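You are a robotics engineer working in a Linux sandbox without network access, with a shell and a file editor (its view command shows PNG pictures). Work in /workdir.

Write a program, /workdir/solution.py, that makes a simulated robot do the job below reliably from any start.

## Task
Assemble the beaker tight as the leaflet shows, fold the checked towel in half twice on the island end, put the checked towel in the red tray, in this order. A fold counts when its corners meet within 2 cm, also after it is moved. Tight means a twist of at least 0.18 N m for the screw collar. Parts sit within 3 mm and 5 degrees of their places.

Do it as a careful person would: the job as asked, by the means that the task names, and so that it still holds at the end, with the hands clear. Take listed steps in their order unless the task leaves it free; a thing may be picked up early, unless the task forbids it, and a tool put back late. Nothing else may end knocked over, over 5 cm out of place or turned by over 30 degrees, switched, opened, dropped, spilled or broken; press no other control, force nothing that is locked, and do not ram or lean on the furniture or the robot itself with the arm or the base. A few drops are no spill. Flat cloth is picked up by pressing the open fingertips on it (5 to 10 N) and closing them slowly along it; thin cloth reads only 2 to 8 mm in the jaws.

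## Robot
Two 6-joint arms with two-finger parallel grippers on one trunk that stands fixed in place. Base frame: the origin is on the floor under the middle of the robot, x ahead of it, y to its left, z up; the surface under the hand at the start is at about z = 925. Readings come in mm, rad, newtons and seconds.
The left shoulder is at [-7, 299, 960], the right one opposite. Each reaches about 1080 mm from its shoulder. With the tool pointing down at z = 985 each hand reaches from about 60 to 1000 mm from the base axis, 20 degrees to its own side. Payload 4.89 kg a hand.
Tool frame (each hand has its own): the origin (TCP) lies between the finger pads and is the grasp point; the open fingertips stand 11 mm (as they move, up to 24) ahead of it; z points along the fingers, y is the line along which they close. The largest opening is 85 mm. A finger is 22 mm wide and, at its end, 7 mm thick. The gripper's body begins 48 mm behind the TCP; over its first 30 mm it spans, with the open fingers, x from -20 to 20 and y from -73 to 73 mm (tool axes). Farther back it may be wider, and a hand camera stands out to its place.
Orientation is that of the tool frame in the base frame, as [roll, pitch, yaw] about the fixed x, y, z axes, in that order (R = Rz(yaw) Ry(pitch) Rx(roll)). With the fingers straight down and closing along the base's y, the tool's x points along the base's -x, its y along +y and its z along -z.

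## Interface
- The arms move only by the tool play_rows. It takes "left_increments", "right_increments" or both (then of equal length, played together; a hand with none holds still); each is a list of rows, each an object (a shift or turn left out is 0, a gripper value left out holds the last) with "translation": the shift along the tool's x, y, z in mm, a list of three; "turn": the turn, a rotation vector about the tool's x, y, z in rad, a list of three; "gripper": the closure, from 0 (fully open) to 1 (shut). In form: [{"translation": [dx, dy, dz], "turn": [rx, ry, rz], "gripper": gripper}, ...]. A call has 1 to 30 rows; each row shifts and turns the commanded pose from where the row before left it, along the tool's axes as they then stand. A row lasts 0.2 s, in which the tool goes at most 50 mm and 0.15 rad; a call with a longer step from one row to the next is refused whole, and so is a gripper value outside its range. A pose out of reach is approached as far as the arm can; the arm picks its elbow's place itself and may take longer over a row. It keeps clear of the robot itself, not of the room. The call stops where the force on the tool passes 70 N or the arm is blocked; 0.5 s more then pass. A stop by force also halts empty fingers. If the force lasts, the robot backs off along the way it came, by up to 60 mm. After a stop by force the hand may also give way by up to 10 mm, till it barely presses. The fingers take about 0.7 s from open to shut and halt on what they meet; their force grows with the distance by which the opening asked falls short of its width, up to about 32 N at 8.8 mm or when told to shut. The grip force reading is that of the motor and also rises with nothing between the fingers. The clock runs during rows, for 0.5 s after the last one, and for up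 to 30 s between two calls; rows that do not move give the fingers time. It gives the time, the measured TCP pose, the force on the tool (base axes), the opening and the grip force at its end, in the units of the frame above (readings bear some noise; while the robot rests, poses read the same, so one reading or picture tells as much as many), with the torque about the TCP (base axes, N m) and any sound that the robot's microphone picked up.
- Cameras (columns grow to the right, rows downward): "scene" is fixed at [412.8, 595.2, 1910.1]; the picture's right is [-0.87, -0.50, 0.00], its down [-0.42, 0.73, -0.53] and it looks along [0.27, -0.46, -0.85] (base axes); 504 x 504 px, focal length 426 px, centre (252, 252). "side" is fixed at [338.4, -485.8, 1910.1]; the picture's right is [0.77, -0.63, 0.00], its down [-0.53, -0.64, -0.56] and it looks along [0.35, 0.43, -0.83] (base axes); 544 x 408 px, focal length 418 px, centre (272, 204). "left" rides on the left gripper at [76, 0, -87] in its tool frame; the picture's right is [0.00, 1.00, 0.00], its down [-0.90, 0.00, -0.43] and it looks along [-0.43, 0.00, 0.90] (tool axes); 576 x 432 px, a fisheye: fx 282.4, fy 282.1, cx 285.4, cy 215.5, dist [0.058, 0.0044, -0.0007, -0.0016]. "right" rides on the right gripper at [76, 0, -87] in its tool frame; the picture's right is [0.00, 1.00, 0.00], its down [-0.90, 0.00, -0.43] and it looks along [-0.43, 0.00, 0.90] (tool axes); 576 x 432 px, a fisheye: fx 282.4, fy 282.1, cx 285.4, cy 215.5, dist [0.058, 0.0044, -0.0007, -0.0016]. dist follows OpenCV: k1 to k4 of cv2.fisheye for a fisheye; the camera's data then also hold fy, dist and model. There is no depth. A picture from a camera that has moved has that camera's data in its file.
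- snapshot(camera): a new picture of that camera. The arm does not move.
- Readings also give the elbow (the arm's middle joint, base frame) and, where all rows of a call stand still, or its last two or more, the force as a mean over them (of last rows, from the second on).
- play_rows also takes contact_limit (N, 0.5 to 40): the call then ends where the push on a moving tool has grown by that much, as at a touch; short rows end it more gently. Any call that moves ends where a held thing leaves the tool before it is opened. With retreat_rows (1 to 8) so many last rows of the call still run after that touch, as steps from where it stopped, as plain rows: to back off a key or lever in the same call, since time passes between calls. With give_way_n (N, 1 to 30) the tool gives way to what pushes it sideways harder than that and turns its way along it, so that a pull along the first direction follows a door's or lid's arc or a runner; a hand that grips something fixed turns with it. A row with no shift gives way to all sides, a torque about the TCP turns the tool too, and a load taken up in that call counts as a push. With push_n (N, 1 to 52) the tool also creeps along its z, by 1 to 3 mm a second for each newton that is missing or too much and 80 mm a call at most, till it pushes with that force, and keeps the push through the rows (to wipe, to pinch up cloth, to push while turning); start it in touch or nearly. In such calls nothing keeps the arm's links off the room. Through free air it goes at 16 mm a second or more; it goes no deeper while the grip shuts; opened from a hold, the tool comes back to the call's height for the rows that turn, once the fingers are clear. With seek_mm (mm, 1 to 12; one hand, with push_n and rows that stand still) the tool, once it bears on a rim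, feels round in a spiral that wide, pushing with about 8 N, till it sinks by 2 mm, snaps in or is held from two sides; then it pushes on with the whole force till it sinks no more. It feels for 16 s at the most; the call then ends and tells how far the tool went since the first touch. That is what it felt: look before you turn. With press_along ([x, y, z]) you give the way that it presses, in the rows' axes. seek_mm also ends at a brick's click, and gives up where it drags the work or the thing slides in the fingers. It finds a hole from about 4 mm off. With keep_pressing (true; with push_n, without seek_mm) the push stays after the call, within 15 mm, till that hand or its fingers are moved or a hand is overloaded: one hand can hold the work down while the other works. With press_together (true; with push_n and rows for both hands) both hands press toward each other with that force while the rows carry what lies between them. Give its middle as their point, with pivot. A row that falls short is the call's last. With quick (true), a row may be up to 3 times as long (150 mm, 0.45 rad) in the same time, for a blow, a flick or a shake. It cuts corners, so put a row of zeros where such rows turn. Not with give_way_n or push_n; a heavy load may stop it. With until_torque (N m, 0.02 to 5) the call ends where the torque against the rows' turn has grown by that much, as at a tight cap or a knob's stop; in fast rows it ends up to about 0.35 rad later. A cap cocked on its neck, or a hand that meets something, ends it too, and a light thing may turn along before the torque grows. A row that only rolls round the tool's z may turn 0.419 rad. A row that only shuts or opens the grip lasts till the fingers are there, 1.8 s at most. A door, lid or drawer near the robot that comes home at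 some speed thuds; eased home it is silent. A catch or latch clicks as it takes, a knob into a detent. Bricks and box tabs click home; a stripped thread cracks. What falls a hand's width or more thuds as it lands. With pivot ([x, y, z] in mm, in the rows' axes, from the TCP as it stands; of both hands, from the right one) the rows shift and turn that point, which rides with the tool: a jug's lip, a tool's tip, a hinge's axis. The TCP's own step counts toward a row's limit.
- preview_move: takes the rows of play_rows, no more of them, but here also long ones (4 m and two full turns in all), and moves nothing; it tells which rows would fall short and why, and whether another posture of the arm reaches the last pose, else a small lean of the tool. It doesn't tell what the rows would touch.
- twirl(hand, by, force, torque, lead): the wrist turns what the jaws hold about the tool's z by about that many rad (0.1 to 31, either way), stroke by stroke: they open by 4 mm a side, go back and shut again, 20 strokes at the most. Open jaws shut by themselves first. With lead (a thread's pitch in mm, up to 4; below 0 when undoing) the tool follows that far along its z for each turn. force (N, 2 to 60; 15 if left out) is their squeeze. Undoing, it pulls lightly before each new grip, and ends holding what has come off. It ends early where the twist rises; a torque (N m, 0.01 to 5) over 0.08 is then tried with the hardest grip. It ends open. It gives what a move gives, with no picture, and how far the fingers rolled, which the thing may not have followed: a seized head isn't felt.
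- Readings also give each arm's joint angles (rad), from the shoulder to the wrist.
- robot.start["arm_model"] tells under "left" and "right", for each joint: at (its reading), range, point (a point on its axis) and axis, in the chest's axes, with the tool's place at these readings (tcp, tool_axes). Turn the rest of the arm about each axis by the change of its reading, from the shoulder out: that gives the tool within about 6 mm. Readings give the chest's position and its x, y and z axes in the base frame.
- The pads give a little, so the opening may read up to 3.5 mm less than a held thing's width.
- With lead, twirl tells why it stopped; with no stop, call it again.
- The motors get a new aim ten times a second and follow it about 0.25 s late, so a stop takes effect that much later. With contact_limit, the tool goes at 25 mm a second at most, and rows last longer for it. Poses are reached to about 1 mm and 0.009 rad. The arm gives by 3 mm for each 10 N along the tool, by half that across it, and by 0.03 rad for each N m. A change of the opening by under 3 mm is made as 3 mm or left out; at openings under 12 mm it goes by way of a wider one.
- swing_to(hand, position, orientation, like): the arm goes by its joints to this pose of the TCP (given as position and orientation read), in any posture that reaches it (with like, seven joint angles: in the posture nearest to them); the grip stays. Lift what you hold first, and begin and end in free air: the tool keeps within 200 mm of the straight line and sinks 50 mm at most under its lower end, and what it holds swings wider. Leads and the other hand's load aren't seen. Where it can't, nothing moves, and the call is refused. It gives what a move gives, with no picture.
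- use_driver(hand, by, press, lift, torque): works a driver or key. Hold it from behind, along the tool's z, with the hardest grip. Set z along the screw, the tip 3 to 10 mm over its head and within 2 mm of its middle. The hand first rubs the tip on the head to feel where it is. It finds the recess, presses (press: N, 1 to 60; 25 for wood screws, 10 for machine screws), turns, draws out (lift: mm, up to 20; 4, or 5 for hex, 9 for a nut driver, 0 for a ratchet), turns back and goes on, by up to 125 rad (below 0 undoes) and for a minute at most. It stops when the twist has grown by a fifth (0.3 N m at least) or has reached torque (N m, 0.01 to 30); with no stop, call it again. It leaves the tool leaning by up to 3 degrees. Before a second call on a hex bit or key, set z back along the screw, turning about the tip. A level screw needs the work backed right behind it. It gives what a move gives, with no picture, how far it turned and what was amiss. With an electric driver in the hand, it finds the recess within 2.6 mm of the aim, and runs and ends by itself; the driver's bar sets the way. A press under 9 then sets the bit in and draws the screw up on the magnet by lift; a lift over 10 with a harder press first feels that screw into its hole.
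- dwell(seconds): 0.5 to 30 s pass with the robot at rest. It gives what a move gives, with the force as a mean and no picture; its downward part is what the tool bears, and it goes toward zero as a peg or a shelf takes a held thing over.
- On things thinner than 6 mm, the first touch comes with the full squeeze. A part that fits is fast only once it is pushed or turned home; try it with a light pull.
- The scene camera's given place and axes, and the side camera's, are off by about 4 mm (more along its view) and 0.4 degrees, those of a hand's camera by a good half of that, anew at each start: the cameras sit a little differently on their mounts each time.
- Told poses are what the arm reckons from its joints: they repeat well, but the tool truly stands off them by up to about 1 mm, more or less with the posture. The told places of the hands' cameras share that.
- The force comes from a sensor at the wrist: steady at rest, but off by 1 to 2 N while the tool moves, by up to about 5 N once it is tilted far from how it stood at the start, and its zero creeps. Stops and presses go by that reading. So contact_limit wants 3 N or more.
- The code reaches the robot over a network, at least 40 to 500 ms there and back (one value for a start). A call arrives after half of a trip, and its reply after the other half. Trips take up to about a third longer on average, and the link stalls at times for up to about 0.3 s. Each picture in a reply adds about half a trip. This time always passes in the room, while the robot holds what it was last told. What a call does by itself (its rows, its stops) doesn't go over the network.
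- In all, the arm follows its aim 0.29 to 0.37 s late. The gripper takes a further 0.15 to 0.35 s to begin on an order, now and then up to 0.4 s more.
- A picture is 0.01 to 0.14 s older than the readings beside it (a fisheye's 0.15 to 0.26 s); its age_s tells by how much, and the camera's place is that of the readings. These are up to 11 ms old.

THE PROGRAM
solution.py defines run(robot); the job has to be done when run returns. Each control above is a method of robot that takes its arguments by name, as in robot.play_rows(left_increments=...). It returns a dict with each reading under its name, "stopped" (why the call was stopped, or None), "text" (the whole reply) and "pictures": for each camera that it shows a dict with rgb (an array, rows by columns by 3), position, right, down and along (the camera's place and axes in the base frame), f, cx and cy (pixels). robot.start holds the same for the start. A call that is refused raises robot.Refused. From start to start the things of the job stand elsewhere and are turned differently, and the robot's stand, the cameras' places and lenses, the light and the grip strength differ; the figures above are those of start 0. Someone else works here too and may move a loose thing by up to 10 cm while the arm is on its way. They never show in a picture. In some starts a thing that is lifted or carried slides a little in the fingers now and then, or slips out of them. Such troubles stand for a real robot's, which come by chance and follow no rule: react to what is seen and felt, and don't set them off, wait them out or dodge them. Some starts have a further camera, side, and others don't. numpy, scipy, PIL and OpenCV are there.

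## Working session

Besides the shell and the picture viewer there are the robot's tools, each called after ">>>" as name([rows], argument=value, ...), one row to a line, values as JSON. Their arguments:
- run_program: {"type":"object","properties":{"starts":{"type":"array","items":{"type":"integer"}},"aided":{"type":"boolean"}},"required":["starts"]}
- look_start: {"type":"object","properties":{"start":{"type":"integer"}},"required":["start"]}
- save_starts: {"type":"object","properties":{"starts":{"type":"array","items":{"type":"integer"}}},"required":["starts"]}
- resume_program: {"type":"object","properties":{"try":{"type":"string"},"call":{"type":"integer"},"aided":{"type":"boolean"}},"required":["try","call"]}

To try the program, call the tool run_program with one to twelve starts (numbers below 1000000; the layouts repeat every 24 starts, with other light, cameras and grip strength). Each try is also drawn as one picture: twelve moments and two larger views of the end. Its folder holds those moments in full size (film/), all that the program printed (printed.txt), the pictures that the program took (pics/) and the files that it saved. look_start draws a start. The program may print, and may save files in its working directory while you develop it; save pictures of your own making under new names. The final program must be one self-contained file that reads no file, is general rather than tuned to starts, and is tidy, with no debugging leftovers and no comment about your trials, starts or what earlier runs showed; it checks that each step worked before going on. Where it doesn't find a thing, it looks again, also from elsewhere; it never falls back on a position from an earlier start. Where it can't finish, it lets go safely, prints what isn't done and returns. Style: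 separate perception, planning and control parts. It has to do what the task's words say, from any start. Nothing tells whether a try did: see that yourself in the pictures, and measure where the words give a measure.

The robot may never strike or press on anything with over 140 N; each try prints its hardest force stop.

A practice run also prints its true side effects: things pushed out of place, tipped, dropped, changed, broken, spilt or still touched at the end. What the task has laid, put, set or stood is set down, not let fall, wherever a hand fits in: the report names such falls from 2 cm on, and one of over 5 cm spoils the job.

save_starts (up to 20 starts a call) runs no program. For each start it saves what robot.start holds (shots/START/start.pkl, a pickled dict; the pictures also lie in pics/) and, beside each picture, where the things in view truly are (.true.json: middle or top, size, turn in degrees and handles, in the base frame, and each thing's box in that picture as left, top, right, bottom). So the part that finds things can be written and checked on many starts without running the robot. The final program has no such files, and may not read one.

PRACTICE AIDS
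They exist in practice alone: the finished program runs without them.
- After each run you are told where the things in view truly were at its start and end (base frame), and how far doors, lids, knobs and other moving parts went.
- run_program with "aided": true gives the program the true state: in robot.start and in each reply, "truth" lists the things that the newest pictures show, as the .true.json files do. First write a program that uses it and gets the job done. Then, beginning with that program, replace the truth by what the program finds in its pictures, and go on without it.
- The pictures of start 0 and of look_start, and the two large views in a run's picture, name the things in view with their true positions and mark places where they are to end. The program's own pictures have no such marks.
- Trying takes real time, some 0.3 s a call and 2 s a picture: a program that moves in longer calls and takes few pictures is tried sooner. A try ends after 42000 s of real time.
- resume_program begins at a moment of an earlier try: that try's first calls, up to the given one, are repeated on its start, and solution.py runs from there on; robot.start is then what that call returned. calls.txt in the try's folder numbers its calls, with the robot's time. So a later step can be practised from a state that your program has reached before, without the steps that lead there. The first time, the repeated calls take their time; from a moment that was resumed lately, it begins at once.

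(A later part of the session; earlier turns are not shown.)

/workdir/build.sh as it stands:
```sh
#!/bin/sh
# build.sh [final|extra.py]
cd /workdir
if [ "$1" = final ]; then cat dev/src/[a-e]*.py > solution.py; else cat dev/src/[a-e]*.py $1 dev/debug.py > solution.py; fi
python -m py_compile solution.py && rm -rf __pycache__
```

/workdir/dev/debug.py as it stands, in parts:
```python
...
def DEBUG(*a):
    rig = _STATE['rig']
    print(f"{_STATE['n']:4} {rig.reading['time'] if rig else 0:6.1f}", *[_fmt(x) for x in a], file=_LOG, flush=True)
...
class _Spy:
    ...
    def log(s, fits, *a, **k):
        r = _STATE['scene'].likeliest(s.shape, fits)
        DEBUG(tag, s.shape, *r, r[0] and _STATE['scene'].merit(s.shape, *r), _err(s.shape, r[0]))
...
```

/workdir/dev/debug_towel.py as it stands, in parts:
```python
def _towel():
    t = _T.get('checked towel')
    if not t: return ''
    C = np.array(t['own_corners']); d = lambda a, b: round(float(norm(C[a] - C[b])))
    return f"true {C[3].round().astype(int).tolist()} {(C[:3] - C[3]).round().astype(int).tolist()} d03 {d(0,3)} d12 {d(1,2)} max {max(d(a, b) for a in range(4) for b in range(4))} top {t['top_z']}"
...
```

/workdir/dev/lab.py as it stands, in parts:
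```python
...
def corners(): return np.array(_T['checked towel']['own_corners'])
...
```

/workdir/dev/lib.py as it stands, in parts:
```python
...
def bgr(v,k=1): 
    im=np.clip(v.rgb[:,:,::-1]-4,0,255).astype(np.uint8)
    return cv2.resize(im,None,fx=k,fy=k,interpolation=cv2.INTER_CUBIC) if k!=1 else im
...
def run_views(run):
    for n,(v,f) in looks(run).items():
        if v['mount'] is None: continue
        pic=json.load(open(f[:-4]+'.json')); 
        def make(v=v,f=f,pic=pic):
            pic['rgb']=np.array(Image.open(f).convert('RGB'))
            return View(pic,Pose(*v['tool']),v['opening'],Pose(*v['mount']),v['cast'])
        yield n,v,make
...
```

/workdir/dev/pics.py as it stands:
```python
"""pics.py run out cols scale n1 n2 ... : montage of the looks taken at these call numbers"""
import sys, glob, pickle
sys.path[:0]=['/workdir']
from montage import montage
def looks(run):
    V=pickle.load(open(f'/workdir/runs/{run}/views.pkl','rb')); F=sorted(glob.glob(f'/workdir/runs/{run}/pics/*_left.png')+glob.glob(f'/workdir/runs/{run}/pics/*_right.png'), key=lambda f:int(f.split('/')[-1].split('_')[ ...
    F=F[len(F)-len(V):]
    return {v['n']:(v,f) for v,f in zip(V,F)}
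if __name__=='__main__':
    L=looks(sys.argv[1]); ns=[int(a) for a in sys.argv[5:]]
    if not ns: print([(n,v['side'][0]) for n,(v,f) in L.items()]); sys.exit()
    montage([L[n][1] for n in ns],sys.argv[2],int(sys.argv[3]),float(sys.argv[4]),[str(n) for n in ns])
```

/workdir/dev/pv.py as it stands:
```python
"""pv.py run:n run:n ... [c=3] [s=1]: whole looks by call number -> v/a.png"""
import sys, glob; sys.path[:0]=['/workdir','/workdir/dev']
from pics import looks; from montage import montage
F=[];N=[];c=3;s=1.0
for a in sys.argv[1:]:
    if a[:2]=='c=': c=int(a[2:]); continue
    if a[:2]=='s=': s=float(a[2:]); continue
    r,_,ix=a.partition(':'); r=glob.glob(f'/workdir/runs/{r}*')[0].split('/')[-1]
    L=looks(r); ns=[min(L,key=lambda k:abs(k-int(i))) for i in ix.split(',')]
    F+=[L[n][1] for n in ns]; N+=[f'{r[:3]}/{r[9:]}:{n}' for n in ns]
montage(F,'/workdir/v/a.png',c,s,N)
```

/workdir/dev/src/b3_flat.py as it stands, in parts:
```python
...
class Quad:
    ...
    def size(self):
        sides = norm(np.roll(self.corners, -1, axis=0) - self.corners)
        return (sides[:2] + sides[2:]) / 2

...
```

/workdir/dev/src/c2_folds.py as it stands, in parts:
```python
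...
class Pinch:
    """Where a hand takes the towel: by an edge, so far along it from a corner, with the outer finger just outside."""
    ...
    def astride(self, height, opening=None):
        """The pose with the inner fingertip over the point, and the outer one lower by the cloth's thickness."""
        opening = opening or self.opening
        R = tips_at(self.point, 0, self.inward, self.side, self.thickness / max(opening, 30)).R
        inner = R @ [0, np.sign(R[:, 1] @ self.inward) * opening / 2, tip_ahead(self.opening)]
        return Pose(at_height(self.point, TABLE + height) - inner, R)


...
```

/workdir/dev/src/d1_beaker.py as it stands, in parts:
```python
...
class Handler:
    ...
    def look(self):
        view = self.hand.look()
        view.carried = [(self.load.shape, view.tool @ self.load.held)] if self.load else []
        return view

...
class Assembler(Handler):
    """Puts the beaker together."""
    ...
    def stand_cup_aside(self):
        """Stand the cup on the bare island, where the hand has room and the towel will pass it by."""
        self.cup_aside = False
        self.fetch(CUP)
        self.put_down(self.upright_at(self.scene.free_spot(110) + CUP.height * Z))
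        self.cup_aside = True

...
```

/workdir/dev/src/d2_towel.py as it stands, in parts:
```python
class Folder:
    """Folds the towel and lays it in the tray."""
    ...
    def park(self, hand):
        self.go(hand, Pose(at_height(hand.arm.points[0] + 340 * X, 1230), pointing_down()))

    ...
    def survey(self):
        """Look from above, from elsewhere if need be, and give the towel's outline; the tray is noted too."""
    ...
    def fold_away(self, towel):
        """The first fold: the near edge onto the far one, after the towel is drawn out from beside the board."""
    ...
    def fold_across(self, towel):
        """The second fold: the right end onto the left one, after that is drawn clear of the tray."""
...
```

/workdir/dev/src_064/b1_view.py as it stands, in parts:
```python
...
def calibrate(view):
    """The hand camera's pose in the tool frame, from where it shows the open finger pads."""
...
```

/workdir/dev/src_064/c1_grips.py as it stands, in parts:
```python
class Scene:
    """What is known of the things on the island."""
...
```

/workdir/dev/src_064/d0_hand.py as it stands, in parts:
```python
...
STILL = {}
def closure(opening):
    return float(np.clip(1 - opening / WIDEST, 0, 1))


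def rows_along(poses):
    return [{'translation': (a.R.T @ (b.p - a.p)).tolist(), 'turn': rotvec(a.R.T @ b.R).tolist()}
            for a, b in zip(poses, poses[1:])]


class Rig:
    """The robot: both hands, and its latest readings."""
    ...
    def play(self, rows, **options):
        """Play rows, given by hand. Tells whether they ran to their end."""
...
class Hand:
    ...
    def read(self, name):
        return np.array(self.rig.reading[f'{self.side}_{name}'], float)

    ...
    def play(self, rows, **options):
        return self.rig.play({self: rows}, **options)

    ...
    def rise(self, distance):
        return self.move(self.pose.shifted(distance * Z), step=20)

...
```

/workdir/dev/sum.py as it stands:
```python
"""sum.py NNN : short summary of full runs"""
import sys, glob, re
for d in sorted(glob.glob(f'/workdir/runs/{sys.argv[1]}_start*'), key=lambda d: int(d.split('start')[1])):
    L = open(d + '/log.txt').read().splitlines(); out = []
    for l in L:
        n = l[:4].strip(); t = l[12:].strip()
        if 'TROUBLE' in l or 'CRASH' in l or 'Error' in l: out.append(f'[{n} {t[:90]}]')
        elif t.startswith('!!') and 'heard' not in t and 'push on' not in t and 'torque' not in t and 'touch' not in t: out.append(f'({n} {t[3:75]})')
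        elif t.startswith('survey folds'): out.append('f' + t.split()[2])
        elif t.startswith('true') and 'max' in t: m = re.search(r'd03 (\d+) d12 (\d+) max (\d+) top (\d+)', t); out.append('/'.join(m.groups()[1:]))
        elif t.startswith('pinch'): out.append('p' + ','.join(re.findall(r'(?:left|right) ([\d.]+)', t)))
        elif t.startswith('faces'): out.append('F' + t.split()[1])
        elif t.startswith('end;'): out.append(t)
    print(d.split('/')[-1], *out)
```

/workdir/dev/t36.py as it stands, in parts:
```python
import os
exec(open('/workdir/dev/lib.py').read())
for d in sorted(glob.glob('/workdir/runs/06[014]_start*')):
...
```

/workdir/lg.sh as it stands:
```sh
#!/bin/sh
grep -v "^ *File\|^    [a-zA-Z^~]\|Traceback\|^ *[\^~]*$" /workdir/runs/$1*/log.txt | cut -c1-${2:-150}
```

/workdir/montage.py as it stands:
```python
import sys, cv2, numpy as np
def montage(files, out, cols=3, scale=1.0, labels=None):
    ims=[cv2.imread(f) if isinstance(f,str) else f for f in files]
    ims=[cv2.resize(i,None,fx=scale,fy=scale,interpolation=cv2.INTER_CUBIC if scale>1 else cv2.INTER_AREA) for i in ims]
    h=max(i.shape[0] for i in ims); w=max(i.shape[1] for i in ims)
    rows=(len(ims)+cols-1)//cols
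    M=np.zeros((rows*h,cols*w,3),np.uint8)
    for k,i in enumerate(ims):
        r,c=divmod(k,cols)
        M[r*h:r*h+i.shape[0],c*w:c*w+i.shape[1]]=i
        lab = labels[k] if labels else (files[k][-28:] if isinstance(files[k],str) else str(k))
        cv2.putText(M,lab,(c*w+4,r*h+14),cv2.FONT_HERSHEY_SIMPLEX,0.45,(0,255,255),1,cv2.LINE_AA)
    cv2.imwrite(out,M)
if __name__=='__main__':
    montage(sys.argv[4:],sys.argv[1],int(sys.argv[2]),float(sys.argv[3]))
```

```bash
cd /workdir; ./lg.sh 069_start30 200; ./lg.sh 069_start25 170 | head -75; ./lg.sh 069_start28 170 | head -45 | tail -30
```

```text
  17   25.9 forced retry
  23   33.5   tray [280.9 229.4] err [ 3.4 -8.6]
  29   40.5   tray [288.7 214.8] err [-4.1 -4.7]
  29   40.5 survey folds None [[549, -295], [844, -269], [841, 104], [556, 109]] size [290.5 389.3] fill 1.00 stray 3 whole True 2.00
  29   40.5     true [848, 117, 926] [[-297, 1, 0], [-298, -411, 0], [2, -411, 0]] d03 297 d12 300 max 509 top 939.0
  29   40.5 == CHECK towel
  29   40.5 CRASH
<run_path>.Trouble: the towel lies crumpled
  29   40.5 end; real s 41.87
  17   32.2 forced retry
  23   42.2   tray [284. 212.] err [-1. -3.]
  23   42.2 survey folds 0 [[581, -191], [880, -186], [868, 216], [577, 216]] size [295.  404.5] fill 1.00 stray 0 whole True 2.00
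  23   42.2     true [871, 224, 926] [[-297, -4, 0], [-292, -416, 0], [8, -412, 0]] d03 297 d12 300 max 509 top 939.0
  23   42.2 == CHECK towel
  30   59.9   corner [ 580.9 -191.3] -> [ 578.5 -191.8] err [-0.5  0.2  1. ]
  32   61.8   corner [576.8 215.7] -> [573.7 218.3] err [-0.3 -1.7  1. ]
  36   70.1     balance -5.04 1.10 10.90 0.80 1.10 11.30
  37   72.2     balance 5.94 0.70 10.50 1.51 1.16 9.20
  38   74.3     balance -0.71 1.17 10.80 -0.18 1.28 9.80
  40   79.5 pinch right 2.60 [ 617.4 -172.9    1.5] left 3.30 [613.3 198.2   1. ]
  41   81.6   carry 2.60 [ 611.  -177.7   23.2] 2.60 [606.  201.7  23.6]
  42   88.8   carry 2.60 [ 353.  -180.8   21.7] 2.60 [348.  199.3  21.5]
  43   93.3   carry 2.60 [ 479.8 -177.9  113.8] 2.60 [474.6 201.2 113.4]
  47   96.4   corner [ 607.3 -195.1] -> [ 612.6 -196.4] err [ 0.6 -0.4  1. ]
  47   96.4   corner [602.4 220. ] -> [606.4 220.7] err [-0.6 -0.3  1. ]
  48  101.7   carry 2.60 [ 575.4 -177.7    8.5] 2.60 [569.  202.9   7.6]
  58  124.8   tray None err None
  58  124.8 survey folds 1 [[470, -201], [615, -189], [602, 224], [457, 217]] size [145.7 415.7] fill 0.99 stray 0 whole True 2.00
  58  124.8     true [607, 221, 926] [[0, 2, 2], [10, -413, 8], [8, -416, 0]] d03 3 d12 9 max 418 top 934.0
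  58  124.8 == CHECK towel
  64  139.2   corner [ 615.5 -189.3] -> [ 622.6 -191.9] err [7.6 3.1 1. ]
  68  147.3     balance -18.09 1.70 9.50
  69  149.4     balance -16.72 1.00 9.50
  70  151.5     balance -16.78 0.30 9.00
  71  153.6     balance -5.24 -0.40 10.30
  74  161.0 pinch left 2.60 [ 545.8 -154.2    2. ]
  75  163.4 TROUBLE in carry the towel has left the fingers
  87  191.8   tray None err None
  87  191.8 survey folds 1 [[472, -217], [617, -184], [603, 211], [458, 201]] size [146.7 407. ] fill 0.99 stray 0 whole True 2.00
  87  191.8     true [607, 207, 926] [[0, 2, 2], [-2, -415, 2], [11, -411, 0]] d03 3 d12 14 max 417 top 943.0
  87  191.8 == CHECK towel
  93  206.4   corner [ 616.6 -184.1] -> [ 623.5 -192.9] err [ 5.5 11.1  1. ]
  97  214.7     balance -1.59 1.70 8.80
  99  220.1 pinch left 3.60 [ 544.8 -161.1    1.5]
 100  222.4 TROUBLE in carry the towel has left the fingers
 112  250.8   tray None err None
 112  250.8 survey folds 1 [[476, -231], [619, -212], [601, 191], [455, 174]] size [145.4 404.9] fill 0.98 stray 0 whole True 2.00
 112  250.8     true [604, 188, 926] [[0, 2, 2], [10, -415, 0], [4, -415, 0]] d03 3 d12 6 max 417 top 946.0
 112  250.8 == CHECK towel
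 118  263.9   corner [ 619.  -212.4] -> [ 624.  -214.2] err [10.  12.8  1. ]
 122  272.2     balance -19.00 1.70 10.20
 123  274.3     balance -19.83 1.00 9.60
 124  276.3     balance -20.53 0.30 10.20
 125  278.4     balance -16.46 -0.40 9.30
 128  285.9 pinch right 3.30 [ 547.3 -181.1    2.3]
 129  288.1 TROUBLE in carry the towel has left the fingers
 140  311.2   tray None err None
 140  311.2 survey folds 1 [[480, -264], [619, -236], [601, 164], [452, 157]] size [145.2 410.7] fill 0.98 stray 0 whole True 2.00
 140  311.2     true [603, 163, 926] [[0, 2, 2], [7, -415, 2], [13, -413, 0]] d03 3 d12 7 max 417 top 955.0
 140  311.2 == CHECK towel
 146  324.6   corner [ 618.8 -235.6] -> [ 625.8 -241.3] err [9.8 8.7 1. ]
 150  333.0     balance -2.41 1.70 8.30
 152  338.5 pinch right 4.00 [ 547.8 -207.7    1.8]
 153  340.8 TROUBLE in carry the towel has left the fingers
 164  363.1   tray None err None
 164  363.1 survey folds 1 [[484, -287], [626, -250], [597, 143], [450, 132]] size [146.6 406.9] fill 0.98 stray 0 whole True 2.00
 164  363.1     true [600, 142, 926] [[0, 2, 2], [18, -414, 4], [16, -412, 0]] d03 3 d12 5 max 416 top 946.0
 164  363.1 == CHECK towel
 170  376.9   corner [ 626.  -249.6] -> [ 629.4 -257.9] err [13.4 12.1  1. ]
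 174  385.1     balance -0.77 1.70 11.00
 176  390.5 pinch right 5.00 [ 554.1 -227.5    1.4]
 177  392.8 TROUBLE in carry the towel has left the fingers
 188  415.0   tray [294. 222.] err [-6. -6.]
 188  415.0 survey folds 1 [[488, -309], [626, -277], [599, 119], [450, 108]] size [145.3 407.9] fill 0.98 stray 0 whole True 2.00
 188  415.0     true [600, 119, 926] [[0, 2, 2], [21, -413, 1], [20, -411, 0]] d03 3 d12 2 max 416 top 945.0
 188  415.0 == CHECK towel
 194  428.6   corner [ 625.8 -277.4] -> [ 633.3 -283.6] err [13.3  8.4  1. ]
 198  436.9     balance -1.37 1.70 10.00
 200  442.3 pinch right 4.30 [ 554.3 -252.1    1.7]
 201  444.7 TROUBLE in carry the towel has left the fingers
 212  466.9   tray [294. 224.] err [-6. -7.]
 212  466.9 survey folds 1 [[488, -331], [627, -300], [599, 97], [451, 83]] size [145.6 407.1] fill 1.00 stray 0 whole True 2.00
 212  466.9     true [600, 94, 926] [[0, 2, 2], [23, -408, 0], [24, -403, 0]] d03 3 d12 5 max 411 top 945.0
 212  466.9 == CHECK towel
  57  102.8   tray [295.5 214.5] err [-5.  -3.3]
  57  102.8 survey folds 1 [[457, -123], [603, -130], [629, 286], [480, 292]] size [147.6 416.2] fill 0.99 stray 0 whole True 2.00
  57  102.8     true [629, 282, 926] [[1, 2, 2], [-25, -412, 5], [-28, -415, 0]] d03 3 d12 7 max 418 top 931.0
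  57  102.8 == CHECK towel
  63  115.7   corner [ 602.9 -129.8] -> [ 608.2 -132.3] err [7.2 0.7 1. ]
  67  122.3     balance 3.33 1.70 10.00
  68  124.1     balance 1.89 1.97 10.10
  70  128.9 pinch left 6.80 [536.1 -86.8   1.4]
  71  130.9 TROUBLE in carry the towel has left the fingers
  83  155.7   tray [294.9 213.9] err [-4.2 -3.3]
  83  155.7 survey folds 1 [[459, -143], [604, -149], [627, 265], [478, 271]] size [147.2 414.4] fill 0.99 stray 0 whole True 2.00
  83  155.7     true [628, 262, 926] [[1, 1, 2], [-42, -412, 16], [-32, -410, 0]] d03 2 d12 19 max 415 top 962.0
  83  155.7 == CHECK towel
  89  168.8   corner [ 604.2 -149.2] -> [ 604.7 -149.1] err [ 8.7 -1.1  1. ]
  93  175.5     balance 1.06 1.70 10.30
  95  180.3 pinch left 12.00 [ 538.1 -102.5    1.5]
  96  182.3   carry 11.60 [ 537.  -109.7   34.9]
  97  184.8   carry 11.60 [ 534.9 -169.3   34. ]
  98  190.2   carry 11.60 [542.2  15.1 163.9]
 100  191.1   corner [619.8 197. ] -> [621.1 214.8] err [1.1 2.8 1. ]
 101  197.7   carry 11.60 [552.  188.9  12. ]
 111  215.3   tray None err None
 111  215.3 survey folds 2 [[464, 34], [612, -18], [615, 211], [472, 217]] size [150.5 206.1] fill 0.97 stray 15 whole True 2.00
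 111  215.3     true [620, 212, 926] [[1, 2, 2], [-11, 2, 5], [-52, -192, 22]] d03 3 d12 199 max 202 top 962.0
 111  215.3 == CHECK towel
 114  221.2 before pat true [620, 212, 926] [[1, 2, 2], [-11, 2, 5], [-52, -192, 22]] d03 3 d12 199 max 202 top 962.0
 121  233.4 after pat true [620, 212, 926] [[1, 2, 2], [-7, 2, 3], [-52, -192, 22]] d03 3 d12 200 max 202 top 961.0 [615.  210.7 927. ]
 128  245.1 edge 321.00
 131  252.5   towel None [[464, 16], [624, -30], [608, 212], [472, 219]] size [151.8 222.9] fill 1.00 stray 22 whole True
 131  252.5 TROUBLE in bring_to_edge the towel does not come to the edge
```

```bash
cd /workdir && python dev/pv.py 069_start30:26,29 069_start25:64,93,118 069_start28:89 069_start32:63,88 069_start33:65 s=0.8
```

```text
(no output)
```

View /workdir/v/a.png

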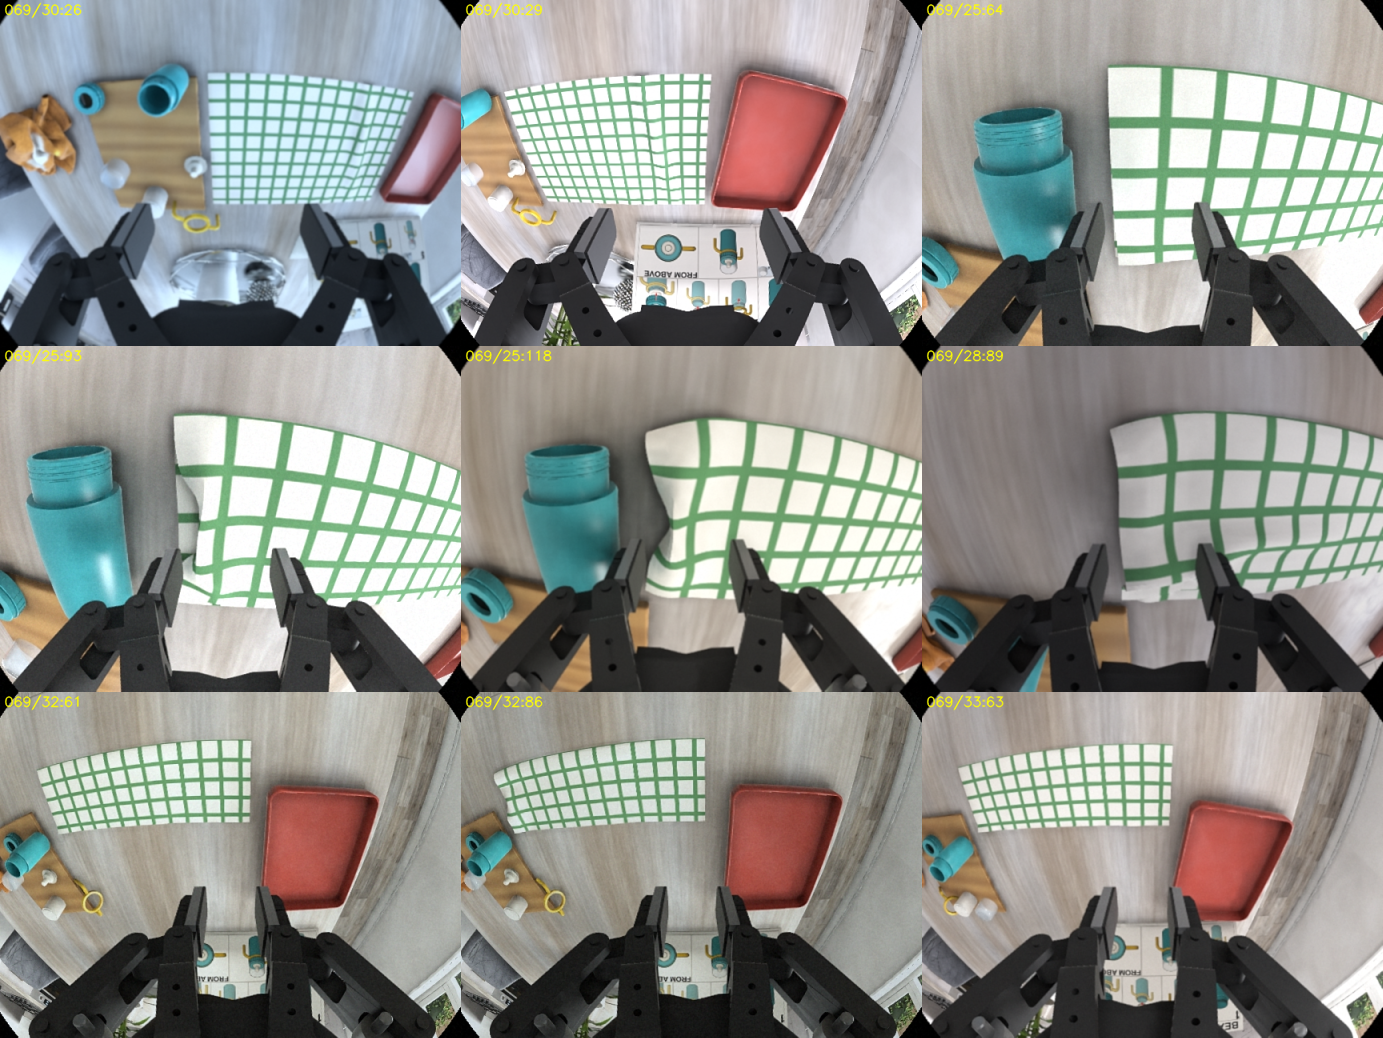

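```bash
cd /workdir && cat > dev/xt3.py <<'EOF'

def run(robot):
    """cup aside, first fold, then pinch and undo a few times, then the second fold"""
    rig, scene = Rig(robot), Scene()
    rig.calibrate()
    job = Assembler(rig.right, scene); job.survey()
    for _ in range(4):
        with suppress(Trouble): job.stand_cup_aside(); break
    folder = Folder(rig, scene); folder.LEAST_OPENING = {1: (0.8, 0.8), 2: (2, 2)}
    folder.fold_away(folder.survey()); towel = folder.survey(); hand = rig.left; folder.park(rig.right)
    for k in range(4):
        pinch = Pinch(towel.corners[1], towel.leftward, -towel.forward, towel.size[0] / 2 - 5, 1, 50, 2)
        folder.pinch({hand: pinch}); hand.look(); DEBUG('shut', _towel())
        openings = np.r_[5, np.linspace(12, 56, 9)]
        rows = rows_along([pinch.astride(0, w) for w in openings])
        hand.play([dict(row, gripper=closure(w)) for row, w in zip(rows, openings[1:])] + [STILL] * 3, push_n=6)
        hand.rise(100); hand.look(); DEBUG('undone', _towel())
    folder.fold_across(folder.survey()); folder.survey()
EOF
./build.sh dev/xt3.py
```

```text
(no output)
```

>>> run_program(starts=[37,25,28,32,33,36,49,50], aided=true)

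```text
start 37: the program ran to its end; ended at 351 s after 195 calls; force stops 0; side effects: none; picture: runs/070_start37/film.png
truly, at the start (base frame, mm): beaker cup middle [678.0, -209.0, 990.0], turned -101.0 degrees; handle ring middle [876.0, -207.0, 958.0], turned 98.0 degrees; spout middle [810.0, -350.0, 957.0], turned -159.0 degrees; screw collar middle [615.0, -290.0, 948.0], turned 25.0 degrees; spout cover middle [728.0, -300.0, 959.0], turned 170.0 degrees; checked towel middle [750.0, 63.0, 926.0], its own corners [[601.0, 267.0, 926.0], [600.0, -144.0, 926.0], [900.0, -144.0, 926.0], [898.0, 267.0, 926.0]], 100% lying open; island end top [690.0, -62.0, 925.0], turned -90.0 degrees; tray top [690.0, 390.0, 929.0], turned -86.0 degrees; drying board middle [764.0, -288.0, 957.0], turned -101.0 degrees
truly, at the end (base frame, mm): beaker cup middle [481.0, -374.0, 978.0], turned -102.0 degrees; handle ring middle [876.0, -207.0, 958.0], turned 98.0 degrees; spout middle [810.0, -350.0, 957.0], turned -159.0 degrees; screw collar middle [615.0, -290.0, 948.0], turned 25.0 degrees; spout cover middle [728.0, -300.0, 959.0], turned 170.0 degrees; checked towel middle [551.0, 102.0, 929.0], its own corners [[620.0, 200.0, 928.0], [599.0, 201.0, 929.0], [621.0, 190.0, 938.0], [619.0, 200.0, 926.0]], 27% lying open; island end top [690.0, -62.0, 925.0], turned -90.0 degrees; tray top [690.0, 390.0, 929.0], turned -86.0 degrees; red tray middle [690.0, 390.0, 942.0], turned -86.0 degrees
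truly, parts that move: island top drawer slides from 0 (shut) to 428 (open) mm: 0 at the start, 0 to 0 on the way, 0 at the end; island second drawer slides from 0 (shut) to 428 (open) mm: 0 at the start, 0 to 0 on the way, 0 at the end

start 25: the program ran to its end; ended at 395 s after 189 calls; force stops 0; side effects: none; picture: runs/070_start25/film.png
truly, at the start (base frame, mm): beaker cup middle [633.0, -244.0, 990.0], turned -81.0 degrees; handle ring middle [885.0, -337.0, 970.0], turned -91.0 degrees; spout middle [777.0, -244.0, 957.0], turned -126.0 degrees; screw collar middle [641.0, -393.0, 948.0], turned 57.0 degrees; spout cover middle [766.0, -412.0, 959.0], turned -13.0 degrees; checked towel middle [726.0, 17.0, 926.0], its own corners [[574.0, 220.0, 926.0], [579.0, -192.0, 926.0], [879.0, -188.0, 926.0], [871.0, 224.0, 926.0]], 100% lying open; island end top [690.0, -113.0, 925.0], turned -90.0 degrees; tray top [693.0, 371.0, 929.0], turned -90.0 degrees
truly, at the end (base frame, mm): beaker cup middle [514.0, -453.0, 978.0], turned -81.0 degrees; handle ring middle [885.0, -337.0, 970.0], turned -91.0 degrees; spout middle [777.0, -244.0, 957.0], turned -126.0 degrees; screw collar middle [641.0, -393.0, 948.0], turned 57.0 degrees; spout cover middle [766.0, -412.0, 959.0], turned -13.0 degrees; checked towel middle [541.0, 73.0, 929.0], its own corners [[607.0, 170.0, 927.0], [604.0, 180.0, 927.0], [606.0, 179.0, 940.0], [606.0, 168.0, 926.0]], 27% lying open; island end top [690.0, -113.0, 925.0], turned -90.0 degrees; tray top [693.0, 371.0, 929.0], turned -90.0 degrees; red tray middle [693.0, 371.0, 942.0], turned -90.0 degrees
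truly, parts that move: island top drawer slides from 0 (shut) to 428 (open) mm: 0 at the start, 0 to 0 on the way, 0 at the end; island second drawer slides from 0 (shut) to 428 (open) mm: 0 at the start, 0 to 0 on the way, 0 at the end

start 28: the program ran to its end; ended at 346 s after 194 calls; force stops 0; side effects: none; picture: runs/070_start28/film.png
truly, at the start (base frame, mm): beaker cup middle [638.0, -254.0, 990.0], turned 75.0 degrees; handle ring middle [885.0, -361.0, 958.0], turned -5.0 degrees; spout middle [751.0, -205.0, 957.0], turned 46.0 degrees; screw collar middle [625.0, -342.0, 948.0], turned 136.0 degrees; spout cover middle [748.0, -346.0, 959.0], turned -147.0 degrees; checked towel middle [737.0, 69.0, 926.0], its own corners [[602.0, 284.0, 926.0], [573.0, -127.0, 926.0], [872.0, -147.0, 926.0], [899.0, 263.0, 926.0]], 100% lying open; island end top [690.0, -62.0, 925.0], turned -90.0 degrees; tray top [708.0, 401.0, 929.0], turned -98.0 degrees
truly, at the end (base frame, mm): beaker cup middle [486.0, -378.0, 978.0], turned 75.0 degrees; handle ring middle [885.0, -361.0, 958.0], turned -5.0 degrees; spout middle [751.0, -205.0, 957.0], turned 46.0 degrees; screw collar middle [625.0, -342.0, 948.0], turned 136.0 degrees; spout cover middle [748.0, -346.0, 959.0], turned -147.0 degrees; checked towel middle [551.0, 136.0, 929.0], its own corners [[629.0, 226.0, 928.0], [628.0, 234.0, 928.0], [628.0, 232.0, 932.0], [627.0, 226.0, 926.0]], 26% lying open; island end top [690.0, -62.0, 925.0], turned -90.0 degrees; tray top [708.0, 401.0, 929.0], turned -98.0 degrees; red tray middle [708.0, 401.0, 942.0], turned -98.0 degrees; drying board middle [757.0, -269.0, 957.0], turned -94.0 degrees
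truly, parts that move: island top drawer slides from 0 (shut) to 428 (open) mm: 0 at the start, 0 to 0 on the way, 0 at the end; island second drawer slides from 0 (shut) to 428 (open) mm: 0 at the start, 0 to 0 on the way, 0 at the end

start 32: the program ran to its end; ended at 376 s after 197 calls; force stops 0; side effects: none; picture: runs/070_start32/film.png
truly, at the start (base frame, mm): beaker cup middle [671.0, -261.0, 990.0], turned -177.0 degrees; handle ring middle [888.0, -185.0, 942.0], turned 158.0 degrees; spout middle [772.0, -281.0, 957.0], turned -79.0 degrees; screw collar middle [670.0, -353.0, 948.0], turned -114.0 degrees; spout cover middle [779.0, -432.0, 959.0], turned 139.0 degrees; checked towel middle [800.0, 13.0, 926.0], its own corners [[651.0, 218.0, 926.0], [650.0, -194.0, 926.0], [950.0, -194.0, 926.0], [948.0, 217.0, 926.0]], 100% lying open; island end top [740.0, -112.0, 925.0], turned -90.0 degrees; tray top [718.0, 354.0, 929.0], turned -88.0 degrees
truly, at the end (base frame, mm): beaker cup middle [531.0, -485.0, 978.0], turned -177.0 degrees; handle ring middle [852.0, -191.0, 941.0], turned -175.0 degrees; spout middle [772.0, -281.0, 957.0], turned -79.0 degrees; screw collar middle [670.0, -353.0, 948.0], turned -114.0 degrees; spout cover middle [779.0, -432.0, 959.0], turned 139.0 degrees; checked towel middle [583.0, 78.0, 929.0], its own corners [[651.0, 172.0, 928.0], [649.0, 185.0, 926.0], [649.0, 182.0, 936.0], [651.0, 171.0, 926.0]], 27% lying open; island end top [740.0, -112.0, 925.0], turned -90.0 degrees; tray top [718.0, 354.0, 929.0], turned -88.0 degrees; red tray middle [718.0, 354.0, 942.0], turned -88.0 degrees; drying board middle [773.0, -337.0, 957.0], turned -79.0 degrees

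start 33: the program ran to its end; ended at 348 s after 200 calls; force stops 0; side effects: none; picture: runs/070_start33/film.png
truly, at the start (base frame, mm): beaker cup middle [603.0, -184.0, 990.0], turned 162.0 degrees; handle ring middle [797.0, -356.0, 949.0], turned 12.0 degrees; spout middle [604.0, -383.0, 957.0], turned -58.0 degrees; screw collar middle [596.0, -299.0, 948.0], turned -18.0 degrees; spout cover middle [807.0, -214.0, 959.0], turned -42.0 degrees; checked towel middle [696.0, 77.0, 926.0], its own corners [[549.0, 284.0, 926.0], [543.0, -127.0, 926.0], [843.0, -132.0, 926.0], [847.0, 280.0, 926.0]], 100% lying open; island end top [640.0, -62.0, 925.0], turned -90.0 degrees; tray top [675.0, 408.0, 929.0], turned -96.0 degrees
truly, at the end (base frame, mm): beaker cup middle [414.0, -396.0, 978.0], turned 165.0 degrees; handle ring middle [797.0, -356.0, 949.0], turned 12.0 degrees; spout middle [604.0, -383.0, 957.0], turned -58.0 degrees; screw collar middle [596.0, -299.0, 948.0], turned -18.0 degrees; spout cover middle [807.0, -214.0, 959.0], turned -42.0 degrees; checked towel middle [511.0, 121.0, 931.0], its own corners [[572.0, 236.0, 928.0], [568.0, 236.0, 929.0], [529.0, 41.0, 930.0], [572.0, 235.0, 926.0]], 30% lying open; island end top [640.0, -62.0, 925.0], turned -90.0 degrees; tray top [675.0, 408.0, 929.0], turned -96.0 degrees; red tray middle [675.0, 408.0, 942.0], turned -96.0 degrees; drying board middle [680.0, -276.0, 957.0], turned -91.0 degrees
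truly, parts that move: island top drawer slides from 0 (shut) to 428 (open) mm: 0 at the start, 0 to 0 on the way, 0 at the end; island second drawer slides from 0 (shut) to 428 (open) mm: 0 at the start, 0 to 0 on the way, 0 at the end

start 36: the program ran to its end; ended at 445 s after 215 calls; force stops 0; side effects: none; picture: runs/070_start36/film.png
truly, at the start (base frame, mm): beaker cup middle [610.0, -238.0, 990.0], turned -64.0 degrees; handle ring middle [816.0, -221.0, 953.0], turned 48.0 degrees; spout middle [774.0, -411.0, 952.0], turned -62.0 degrees; screw collar middle [607.0, -341.0, 948.0], turned -59.0 degrees; spout cover middle [706.0, -308.0, 959.0], turned 176.0 degrees; checked towel middle [724.0, 72.0, 926.0], its own corners [[577.0, 278.0, 926.0], [572.0, -133.0, 926.0], [872.0, -136.0, 926.0], [874.0, 275.0, 926.0]], 100% lying open; island end top [640.0, -62.0, 925.0], turned -90.0 degrees; tray top [663.0, 391.0, 929.0], turned -90.0 degrees
truly, at the end (base frame, mm): beaker cup middle [445.0, -380.0, 978.0], turned -58.0 degrees; handle ring middle [816.0, -221.0, 953.0], turned 48.0 degrees; spout middle [774.0, -411.0, 951.0], turned -62.0 degrees; screw collar middle [607.0, -341.0, 948.0], turned -59.0 degrees; spout cover middle [706.0, -308.0, 959.0], turned 176.0 degrees; checked towel middle [511.0, 131.0, 929.0], its own corners [[579.0, 224.0, 927.0], [584.0, 234.0, 928.0], [583.0, 232.0, 935.0], [579.0, 223.0, 926.0]], 28% lying open; island end top [640.0, -62.0, 925.0], turned -90.0 degrees; tray top [663.0, 391.0, 929.0], turned -90.0 degrees; red tray middle [663.0, 391.0, 942.0], turned -90.0 degrees
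truly, parts that move: island top drawer slides from 0 (shut) to 428 (open) mm: 0 at the start, 0 to 0 on the way, 0 at the end; island second drawer slides from 0 (shut) to 428 (open) mm: 0 at the start, 0 to 0 on the way, 0 at the end

start 49: the program ran to its end; ended at 354 s after 193 calls; force stops 0; side effects: none; picture: runs/070_start49/film.png
truly, at the start (base frame, mm): beaker cup middle [633.0, -244.0, 990.0], turned -81.0 degrees; handle ring middle [885.0, -337.0, 970.0], turned -91.0 degrees; spout middle [777.0, -243.0, 957.0], turned -126.0 degrees; screw collar middle [641.0, -392.0, 948.0], turned 57.0 degrees; spout cover middle [767.0, -412.0, 959.0], turned -13.0 degrees; checked towel middle [726.0, 17.0, 926.0], its own corners [[574.0, 220.0, 926.0], [579.0, -192.0, 926.0], [879.0, -187.0, 926.0], [871.0, 224.0, 926.0]], 100% lying open; island end top [690.0, -112.0, 925.0], turned -90.0 degrees; tray top [692.0, 372.0, 929.0], turned -90.0 degrees
truly, at the end (base frame, mm): beaker cup middle [513.0, -452.0, 978.0], turned -78.0 degrees; handle ring middle [885.0, -337.0, 970.0], turned -91.0 degrees; spout middle [777.0, -243.0, 957.0], turned -126.0 degrees; screw collar middle [641.0, -392.0, 948.0], turned 57.0 degrees; spout cover middle [767.0, -412.0, 959.0], turned -13.0 degrees; checked towel middle [557.0, 60.0, 931.0], its own corners [[623.0, 155.0, 927.0], [617.0, 176.0, 927.0], [624.0, 155.0, 938.0], [620.0, 154.0, 926.0]], 26% lying open; island end top [690.0, -112.0, 925.0], turned -90.0 degrees; tray top [692.0, 372.0, 929.0], turned -90.0 degrees; red tray middle [692.0, 372.0, 942.0], turned -90.0 degrees; drying board middle [780.0, -335.0, 957.0], turned -91.0 degrees
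truly, parts that move: island top drawer slides from 0 (shut) to 428 (open) mm: 0 at the start, 0 to 0 on the way, 0 at the end; island second drawer slides from 0 (shut) to 428 (open) mm: 0 at the start, 0 to 0 on the way, 0 at the end

start 50: the program ran to its end; ended at 347 s after 201 calls; force stops 0; side effects: none; picture: runs/070_start50/film.png
truly, at the start (base frame, mm): beaker cup middle [589.0, -241.0, 990.0], turned 102.0 degrees; handle ring middle [820.0, -274.0, 958.0], turned 19.0 degrees; spout middle [700.0, -142.0, 957.0], turned 26.0 degrees; screw collar middle [556.0, -338.0, 944.0], turned 118.0 degrees; spout cover middle [672.0, -257.0, 959.0], turned 10.0 degrees; checked towel middle [676.0, 121.0, 926.0], its own corners [[536.0, 332.0, 926.0], [517.0, -79.0, 926.0], [817.0, -92.0, 926.0], [833.0, 319.0, 926.0]], 100% lying open; island end top [640.0, -13.0, 925.0], turned -90.0 degrees; tray top [672.0, 436.0, 929.0], turned -93.0 degrees; orange t-shirt middle [661.0, -489.0, 955.0], its own corners (two of the hem, then the upper outer ends) [[629.0, -500.0, 934.0], [655.0, -507.0, 926.0], [719.0, -575.0, 926.0], [634.0, -389.0, 927.0]], the middle of its top edge [705.0, -472.0, 927.0], 21% lying open; drying board middle [695.0, -224.0, 957.0], turned -85.0 degrees
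truly, at the end (base frame, mm): beaker cup middle [426.0, -387.0, 978.0], turned 103.0 degrees; handle ring middle [820.0, -274.0, 958.0], turned 19.0 degrees; spout middle [700.0, -142.0, 957.0], turned 26.0 degrees; screw collar middle [556.0, -338.0, 944.0], turned 118.0 degrees; spout cover middle [672.0, -257.0, 959.0], turned 10.0 degrees; checked towel middle [510.0, 182.0, 929.0], its own corners [[580.0, 275.0, 928.0], [520.0, 262.0, 929.0], [575.0, 286.0, 935.0], [581.0, 271.0, 926.0]], 27% lying open; island end top [640.0, -13.0, 925.0], turned -90.0 degrees; tray top [672.0, 436.0, 929.0], turned -93.0 degrees; red tray middle [672.0, 436.0, 942.0], turned -93.0 degrees; drying board middle [695.0, -224.0, 957.0], turned -85.0 degrees
truly, parts that move: island top drawer slides from 0 (shut) to 428 (open) mm: 0 at the start, 0 to 0 on the way, 0 at the end; island second drawer slides from 0 (shut) to 428 (open) mm: 0 at the start, 0 to 0 on the way, 0 at the end
```

```bash
cd /workdir && python dev/sum.py 070; grep "undone\|^.\{12\}shut" runs/070*/log.txt | sed 's/runs.070_//; s/.log.txt:\(.\{4\}\).\{8\}/ \1 /'
```

```text
070_start25 f0 300/509/939 p3.30,3.60 f1 10/419/935 p7.30 p11.90 p11.60 p7.60 f1 12/414/943 p6.30 f2 13/18/945 end; real s 657.06
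070_start28 f0 300/509/938 p3.60,3.60 f1 13/416/938 p6.40 p10.80 p11.20 p8.80 f1 15/413/943 p6.40 f2 4/9/942 end; real s 626.30
070_start32 f0 300/509/939 p3.20,3.20 f1 13/418/938 p4.30 p9.50 p10.10 p5.90 f1 19/411/944 p10.10 f2 10/15/945 end; real s 714.77
070_start33 f0 300/509/939 p4.00,4.00 f1 14/417/938 p6.70 p12.00 p12.50 p12.50 f1 18/416/944 p12.50 fNone 199/200/959 end; real s 591.73
070_start36 [29 TROUBLE in take the fingers have missed the cup] f0 300/508/939 p3.60,3.60 f1 10/417/934 p6.70 p12.80 p9.70 p11.10 f1 19/414/948 p6.30 f2 7/13/943 end; real s 693.52
070_start37 f0 300/508/939 p4.30,3.60 f1 12/416/937 p7.20 p12.40 p12.00 p4.00 f1 17/410/945 p4.30 f2 26/26/948 end; real s 630.80
070_start49 f0 300/509/939 p3.20,3.50 f1 5/417/931 p6.70 p8.30 p4.50 p3.50 f1 16/412/944 p3.20 f2 25/25/969 end; real s 673.03
070_start50 f0 300/509/939 p3.10,2.40 f1 8/419/933 p5.90 p12.90 p6.30 p11.20 f1 23/416/947 p11.50 f2 60/62/945 end; real s 601.95
start25   98 shut true [605, 218, 926] [[1, 2, 2], [-12, -384, 39], [-7, -405, 0]] d03 3 d12 45 max 407 top 965.0
start25  102 undone true [605, 218, 926] [[1, 2, 2], [5, -409, 16], [3, -413, 0]] d03 3 d12 17 max 415 top 945.0
start25  116 shut true [605, 218, 926] [[1, 2, 2], [-8, -371, 40], [-9, -401, 11]] d03 3 d12 42 max 403 top 966.0
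start25  120 undone true [605, 218, 926] [[1, 2, 2], [7, -410, 17], [6, -414, 0]] d03 3 d12 17 max 416 top 943.0
start25  133 shut true [605, 218, 926] [[1, 2, 2], [-7, -382, 40], [-6, -408, 14]] d03 3 d12 37 max 410 top 966.0
start25  137 undone true [605, 218, 926] [[1, 2, 2], [6, -409, 20], [5, -415, 0]] d03 3 d12 21 max 417 top 946.0
start25  150 shut true [605, 218, 926] [[1, 2, 2], [-12, -380, 44], [-8, -403, 8]] d03 3 d12 43 max 405 top 970.0
start25  154 undone true [605, 218, 926] [[1, 2, 2], [5, -409, 12], [4, -412, 0]] d03 3 d12 12 max 414 top 943.0
start28  101 shut true [626, 281, 926] [[1, 0, 2], [-44, -385, 37], [-43, -403, 0]] d03 2 d12 41 max 405 top 963.0
start28  105 undone true [626, 281, 926] [[1, 0, 2], [-30, -406, 15], [-35, -411, 0]] d03 2 d12 17 max 413 top 945.0
start28  118 shut true [626, 281, 926] [[1, 0, 2], [-42, -387, 35], [-45, -404, 10]] d03 2 d12 30 max 407 top 961.0
start28  122 undone true [626, 281, 926] [[1, 0, 2], [-34, -407, 14], [-35, -411, 0]] d03 2 d12 15 max 413 top 945.0
start28  136 shut true [626, 281, 926] [[1, 0, 2], [-42, -385, 37], [-46, -404, 11]] d03 2 d12 32 max 407 top 963.0
start28  140 undone true [626, 281, 926] [[1, 0, 2], [-33, -407, 15], [-34, -411, 0]] d03 2 d12 16 max 412 top 945.0
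start28  155 shut true [626, 281, 926] [[1, 0, 2], [-46, -375, 43], [-47, -397, 9]] d03 2 d12 41 max 400 top 969.0
start28  159 undone true [626, 281, 926] [[1, 0, 2], [-34, -408, 14], [-34, -412, 0]] d03 2 d12 15 max 413 top 943.0
start32  105 shut true [646, 220, 926] [[1, 1, 2], [-16, -389, 37], [-14, -403, 0]] d03 2 d12 40 max 404 top 963.0
start32  109 undone true [646, 220, 926] [[1, 1, 2], [2, -409, 15], [-5, -412, 0]] d03 2 d12 17 max 413 top 943.0
start32  122 shut true [646, 220, 926] [[1, 1, 2], [-9, -376, 39], [-15, -399, 15]] d03 2 d12 34 max 401 top 965.0
start32  126 undone true [646, 220, 926] [[1, 1, 2], [0, -408, 14], [-3, -413, 0]] d03 2 d12 15 max 414 top 943.0
start32  139 shut true [646, 220, 926] [[1, 1, 2], [-12, -379, 40], [-12, -403, 17]] d03 2 d12 33 max 404 top 966.0
start32  143 undone true [646, 220, 926] [[1, 1, 2], [0, -407, 17], [-1, -412, 0]] d03 2 d12 18 max 413 top 943.0
start32  157 shut true [646, 220, 926] [[1, 1, 2], [-18, -380, 41], [-17, -399, 2]] d03 2 d12 43 max 400 top 967.0
start32  161 undone true [647, 220, 926] [[0, 1, 2], [-1, -405, 18], [-1, -410, 0]] d03 2 d12 19 max 411 top 944.0
start33  106 shut true [575, 282, 926] [[-2, 1, 10], [-22, -384, 36], [-23, -405, 0]] d03 10 d12 42 max 407 top 962.0
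start33  110 undone true [575, 282, 926] [[-2, 1, 10], [-8, -408, 12], [-11, -412, 0]] d03 10 d12 13 max 413 top 948.0
start33  127 shut true [575, 282, 926] [[-2, 1, 10], [-20, -368, 39], [-23, -398, 15]] d03 10 d12 39 max 400 top 965.0
start33  131 undone true [575, 282, 926] [[-2, 1, 10], [-8, -404, 20], [-13, -411, 0]] d03 10 d12 22 max 412 top 947.0
start33  144 shut true [575, 282, 926] [[-2, 1, 10], [-19, -381, 38], [-21, -404, 14]] d03 10 d12 33 max 405 top 964.0
start33  148 undone true [575, 282, 926] [[-2, 1, 11], [-7, -410, 15], [-9, -415, 0]] d03 11 d12 16 max 416 top 943.0
start33  161 shut true [575, 282, 926] [[-2, 1, 10], [-20, -384, 39], [-21, -408, 13]] d03 10 d12 35 max 409 top 965.0
start33  165 undone true [575, 282, 926] [[-2, 1, 10], [-8, -409, 17], [-10, -415, 0]] d03 10 d12 18 max 416 top 944.0
start36  123 shut true [576, 277, 926] [[-1, 1, 2], [-20, -384, 37], [-21, -404, 0]] d03 2 d12 42 max 405 top 963.0
start36  127 undone true [576, 277, 926] [[-1, 1, 2], [-4, -405, 20], [-11, -411, 0]] d03 2 d12 22 max 412 top 947.0
start36  140 shut true [576, 277, 926] [[-1, 1, 2], [-16, -375, 41], [-19, -402, 17]] d03 2 d12 36 max 404 top 967.0
start36  144 undone true [576, 277, 926] [[-1, 2, 2], [-4, -406, 17], [-9, -411, 0]] d03 3 d12 18 max 413 top 948.0
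start36  157 shut true [576, 277, 926] [[-1, 2, 2], [-27, -382, 45], [-21, -403, 5]] d03 3 d12 46 max 406 top 971.0
start36  161 undone true [576, 277, 926] [[-1, 2, 2], [-5, -409, 11], [-7, -413, 0]] d03 3 d12 12 max 415 top 945.0
start36  174 shut true [576, 277, 926] [[-1, 2, 2], [-19, -375, 41], [-21, -403, 12]] d03 3 d12 40 max 406 top 967.0
start36  178 undone true [576, 277, 926] [[-1, 2, 2], [-6, -407, 18], [-9, -412, 0]] d03 3 d12 19 max 414 top 948.0
start37  101 shut true [620, 268, 926] [[2, 0, 2], [-17, -386, 39], [-12, -405, 0]] d03 3 d12 44 max 405 top 965.0
start37  105 undone true [620, 268, 926] [[2, 0, 2], [-2, -410, 14], [-3, -414, 0]] d03 3 d12 15 max 414 top 946.0
start37  119 shut true [620, 268, 926] [[2, 0, 2], [-14, -372, 40], [-16, -403, 12]] d03 3 d12 42 max 404 top 966.0
start37  123 undone true [620, 268, 926] [[2, 0, 2], [0, -410, 19], [-4, -415, 0]] d03 3 d12 20 max 415 top 946.0
start37  137 shut true [620, 268, 926] [[2, 0, 2], [-12, -371, 38], [-15, -405, 16]] d03 3 d12 41 max 406 top 964.0
start37  141 undone true [620, 268, 926] [[2, 0, 2], [-2, -410, 18], [-4, -415, 0]] d03 3 d12 19 max 415 top 945.0
start37  154 shut true [621, 267, 926] [[1, 0, 2], [-27, -373, 45], [-18, -399, 3]] d03 2 d12 50 max 399 top 971.0
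start37  158 undone true [621, 267, 926] [[1, 0, 2], [-8, -410, 17], [-9, -406, 0]] d03 2 d12 17 max 410 top 945.0
start49   98 shut true [620, 218, 926] [[3, 2, 2], [-9, -389, 39], [-3, -405, 0]] d03 4 d12 43 max 407 top 965.0
start49  102 undone true [620, 218, 926] [[3, 2, 2], [10, -409, 10], [8, -412, 0]] d03 4 d12 11 max 414 top 949.0
start49  117 shut true [620, 218, 926] [[3, 2, 2], [-21, -379, 43], [-6, -402, 3]] d03 4 d12 49 max 404 top 969.0
start49  121 undone true [620, 218, 926] [[3, 2, 2], [9, -410, 13], [8, -412, 0]] d03 4 d12 13 max 414 top 946.0
start49  134 shut true [620, 218, 926] [[3, 2, 2], [-26, -375, 41], [-14, -399, 3]] d03 4 d12 47 max 401 top 967.0
start49  138 undone true [620, 218, 926] [[3, 2, 2], [9, -406, 22], [3, -409, 0]] d03 4 d12 23 max 411 top 948.0
start49  152 shut true [620, 218, 926] [[3, 2, 2], [-9, -385, 37], [-4, -399, 8]] d03 4 d12 33 max 401 top 963.0
start49  156 undone true [620, 218, 926] [[3, 2, 2], [5, -410, 16], [6, -409, 0]] d03 4 d12 16 max 412 top 944.0
start50  105 shut true [585, 324, 926] [[-2, 4, 2], [-27, -386, 38], [-26, -404, 0]] d03 5 d12 42 max 409 top 964.0
start50  109 undone true [585, 324, 926] [[-2, 4, 2], [-10, -407, 17], [-18, -411, 0]] d03 5 d12 19 max 415 top 943.0
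start50  126 shut true [585, 324, 926] [[-2, 4, 2], [-18, -373, 40], [-24, -398, 21]] d03 5 d12 32 max 403 top 966.0
start50  130 undone true [585, 324, 926] [[-2, 4, 2], [-8, -407, 15], [-13, -412, 0]] d03 5 d12 17 max 416 top 941.0
start50  143 shut true [585, 324, 926] [[-2, 4, 2], [-32, -373, 42], [-23, -400, 3]] d03 5 d12 48 max 405 top 968.0
start50  147 undone true [585, 324, 926] [[-2, 4, 2], [-10, -403, 22], [-16, -411, 0]] d03 5 d12 24 max 415 top 949.0
start50  161 shut true [585, 324, 926] [[-2, 4, 2], [-19, -378, 41], [-25, -405, 12]] d03 5 d12 40 max 410 top 967.0
start50  165 undone true [585, 324, 926] [[-2, 4, 2], [-11, -405, 21], [-16, -412, 0]] d03 5 d12 23 max 416 top 947.0
```

```bash
cd /workdir && cat > dev/t39.py <<'EOF'
import os
exec(open('/workdir/dev/lib.py').read())
ims=[]
for tag,k in (('shut',0),('undone',0),('shut',1)):
  row=[]
  for s in (25,28,32,37,49,50):
    d=f'/workdir/runs/070_start{s}'; lines=open(d+'/log.txt').read().splitlines()
    L={n:(v,m) for n,v,m in run_views(d.split('/')[-1])}
    n=[int(l.split()[0]) for l in lines if l[12:].startswith(tag)][k]
    w=[l for l in lines if l[12:].startswith('pinch left')][k].split()[4]
    im=bgr(L[n][1]())[0:400,158:418].copy()
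    row.append(cv2.putText(im,f'{s} {tag} {w}',(5,18),0,.6,(0,0,255),2))
  ims.append(np.hstack(row))
cv2.imwrite('/workdir/v/a.png',np.vstack(ims))
EOF
python dev/t39.py
```

```text
(no output)
```

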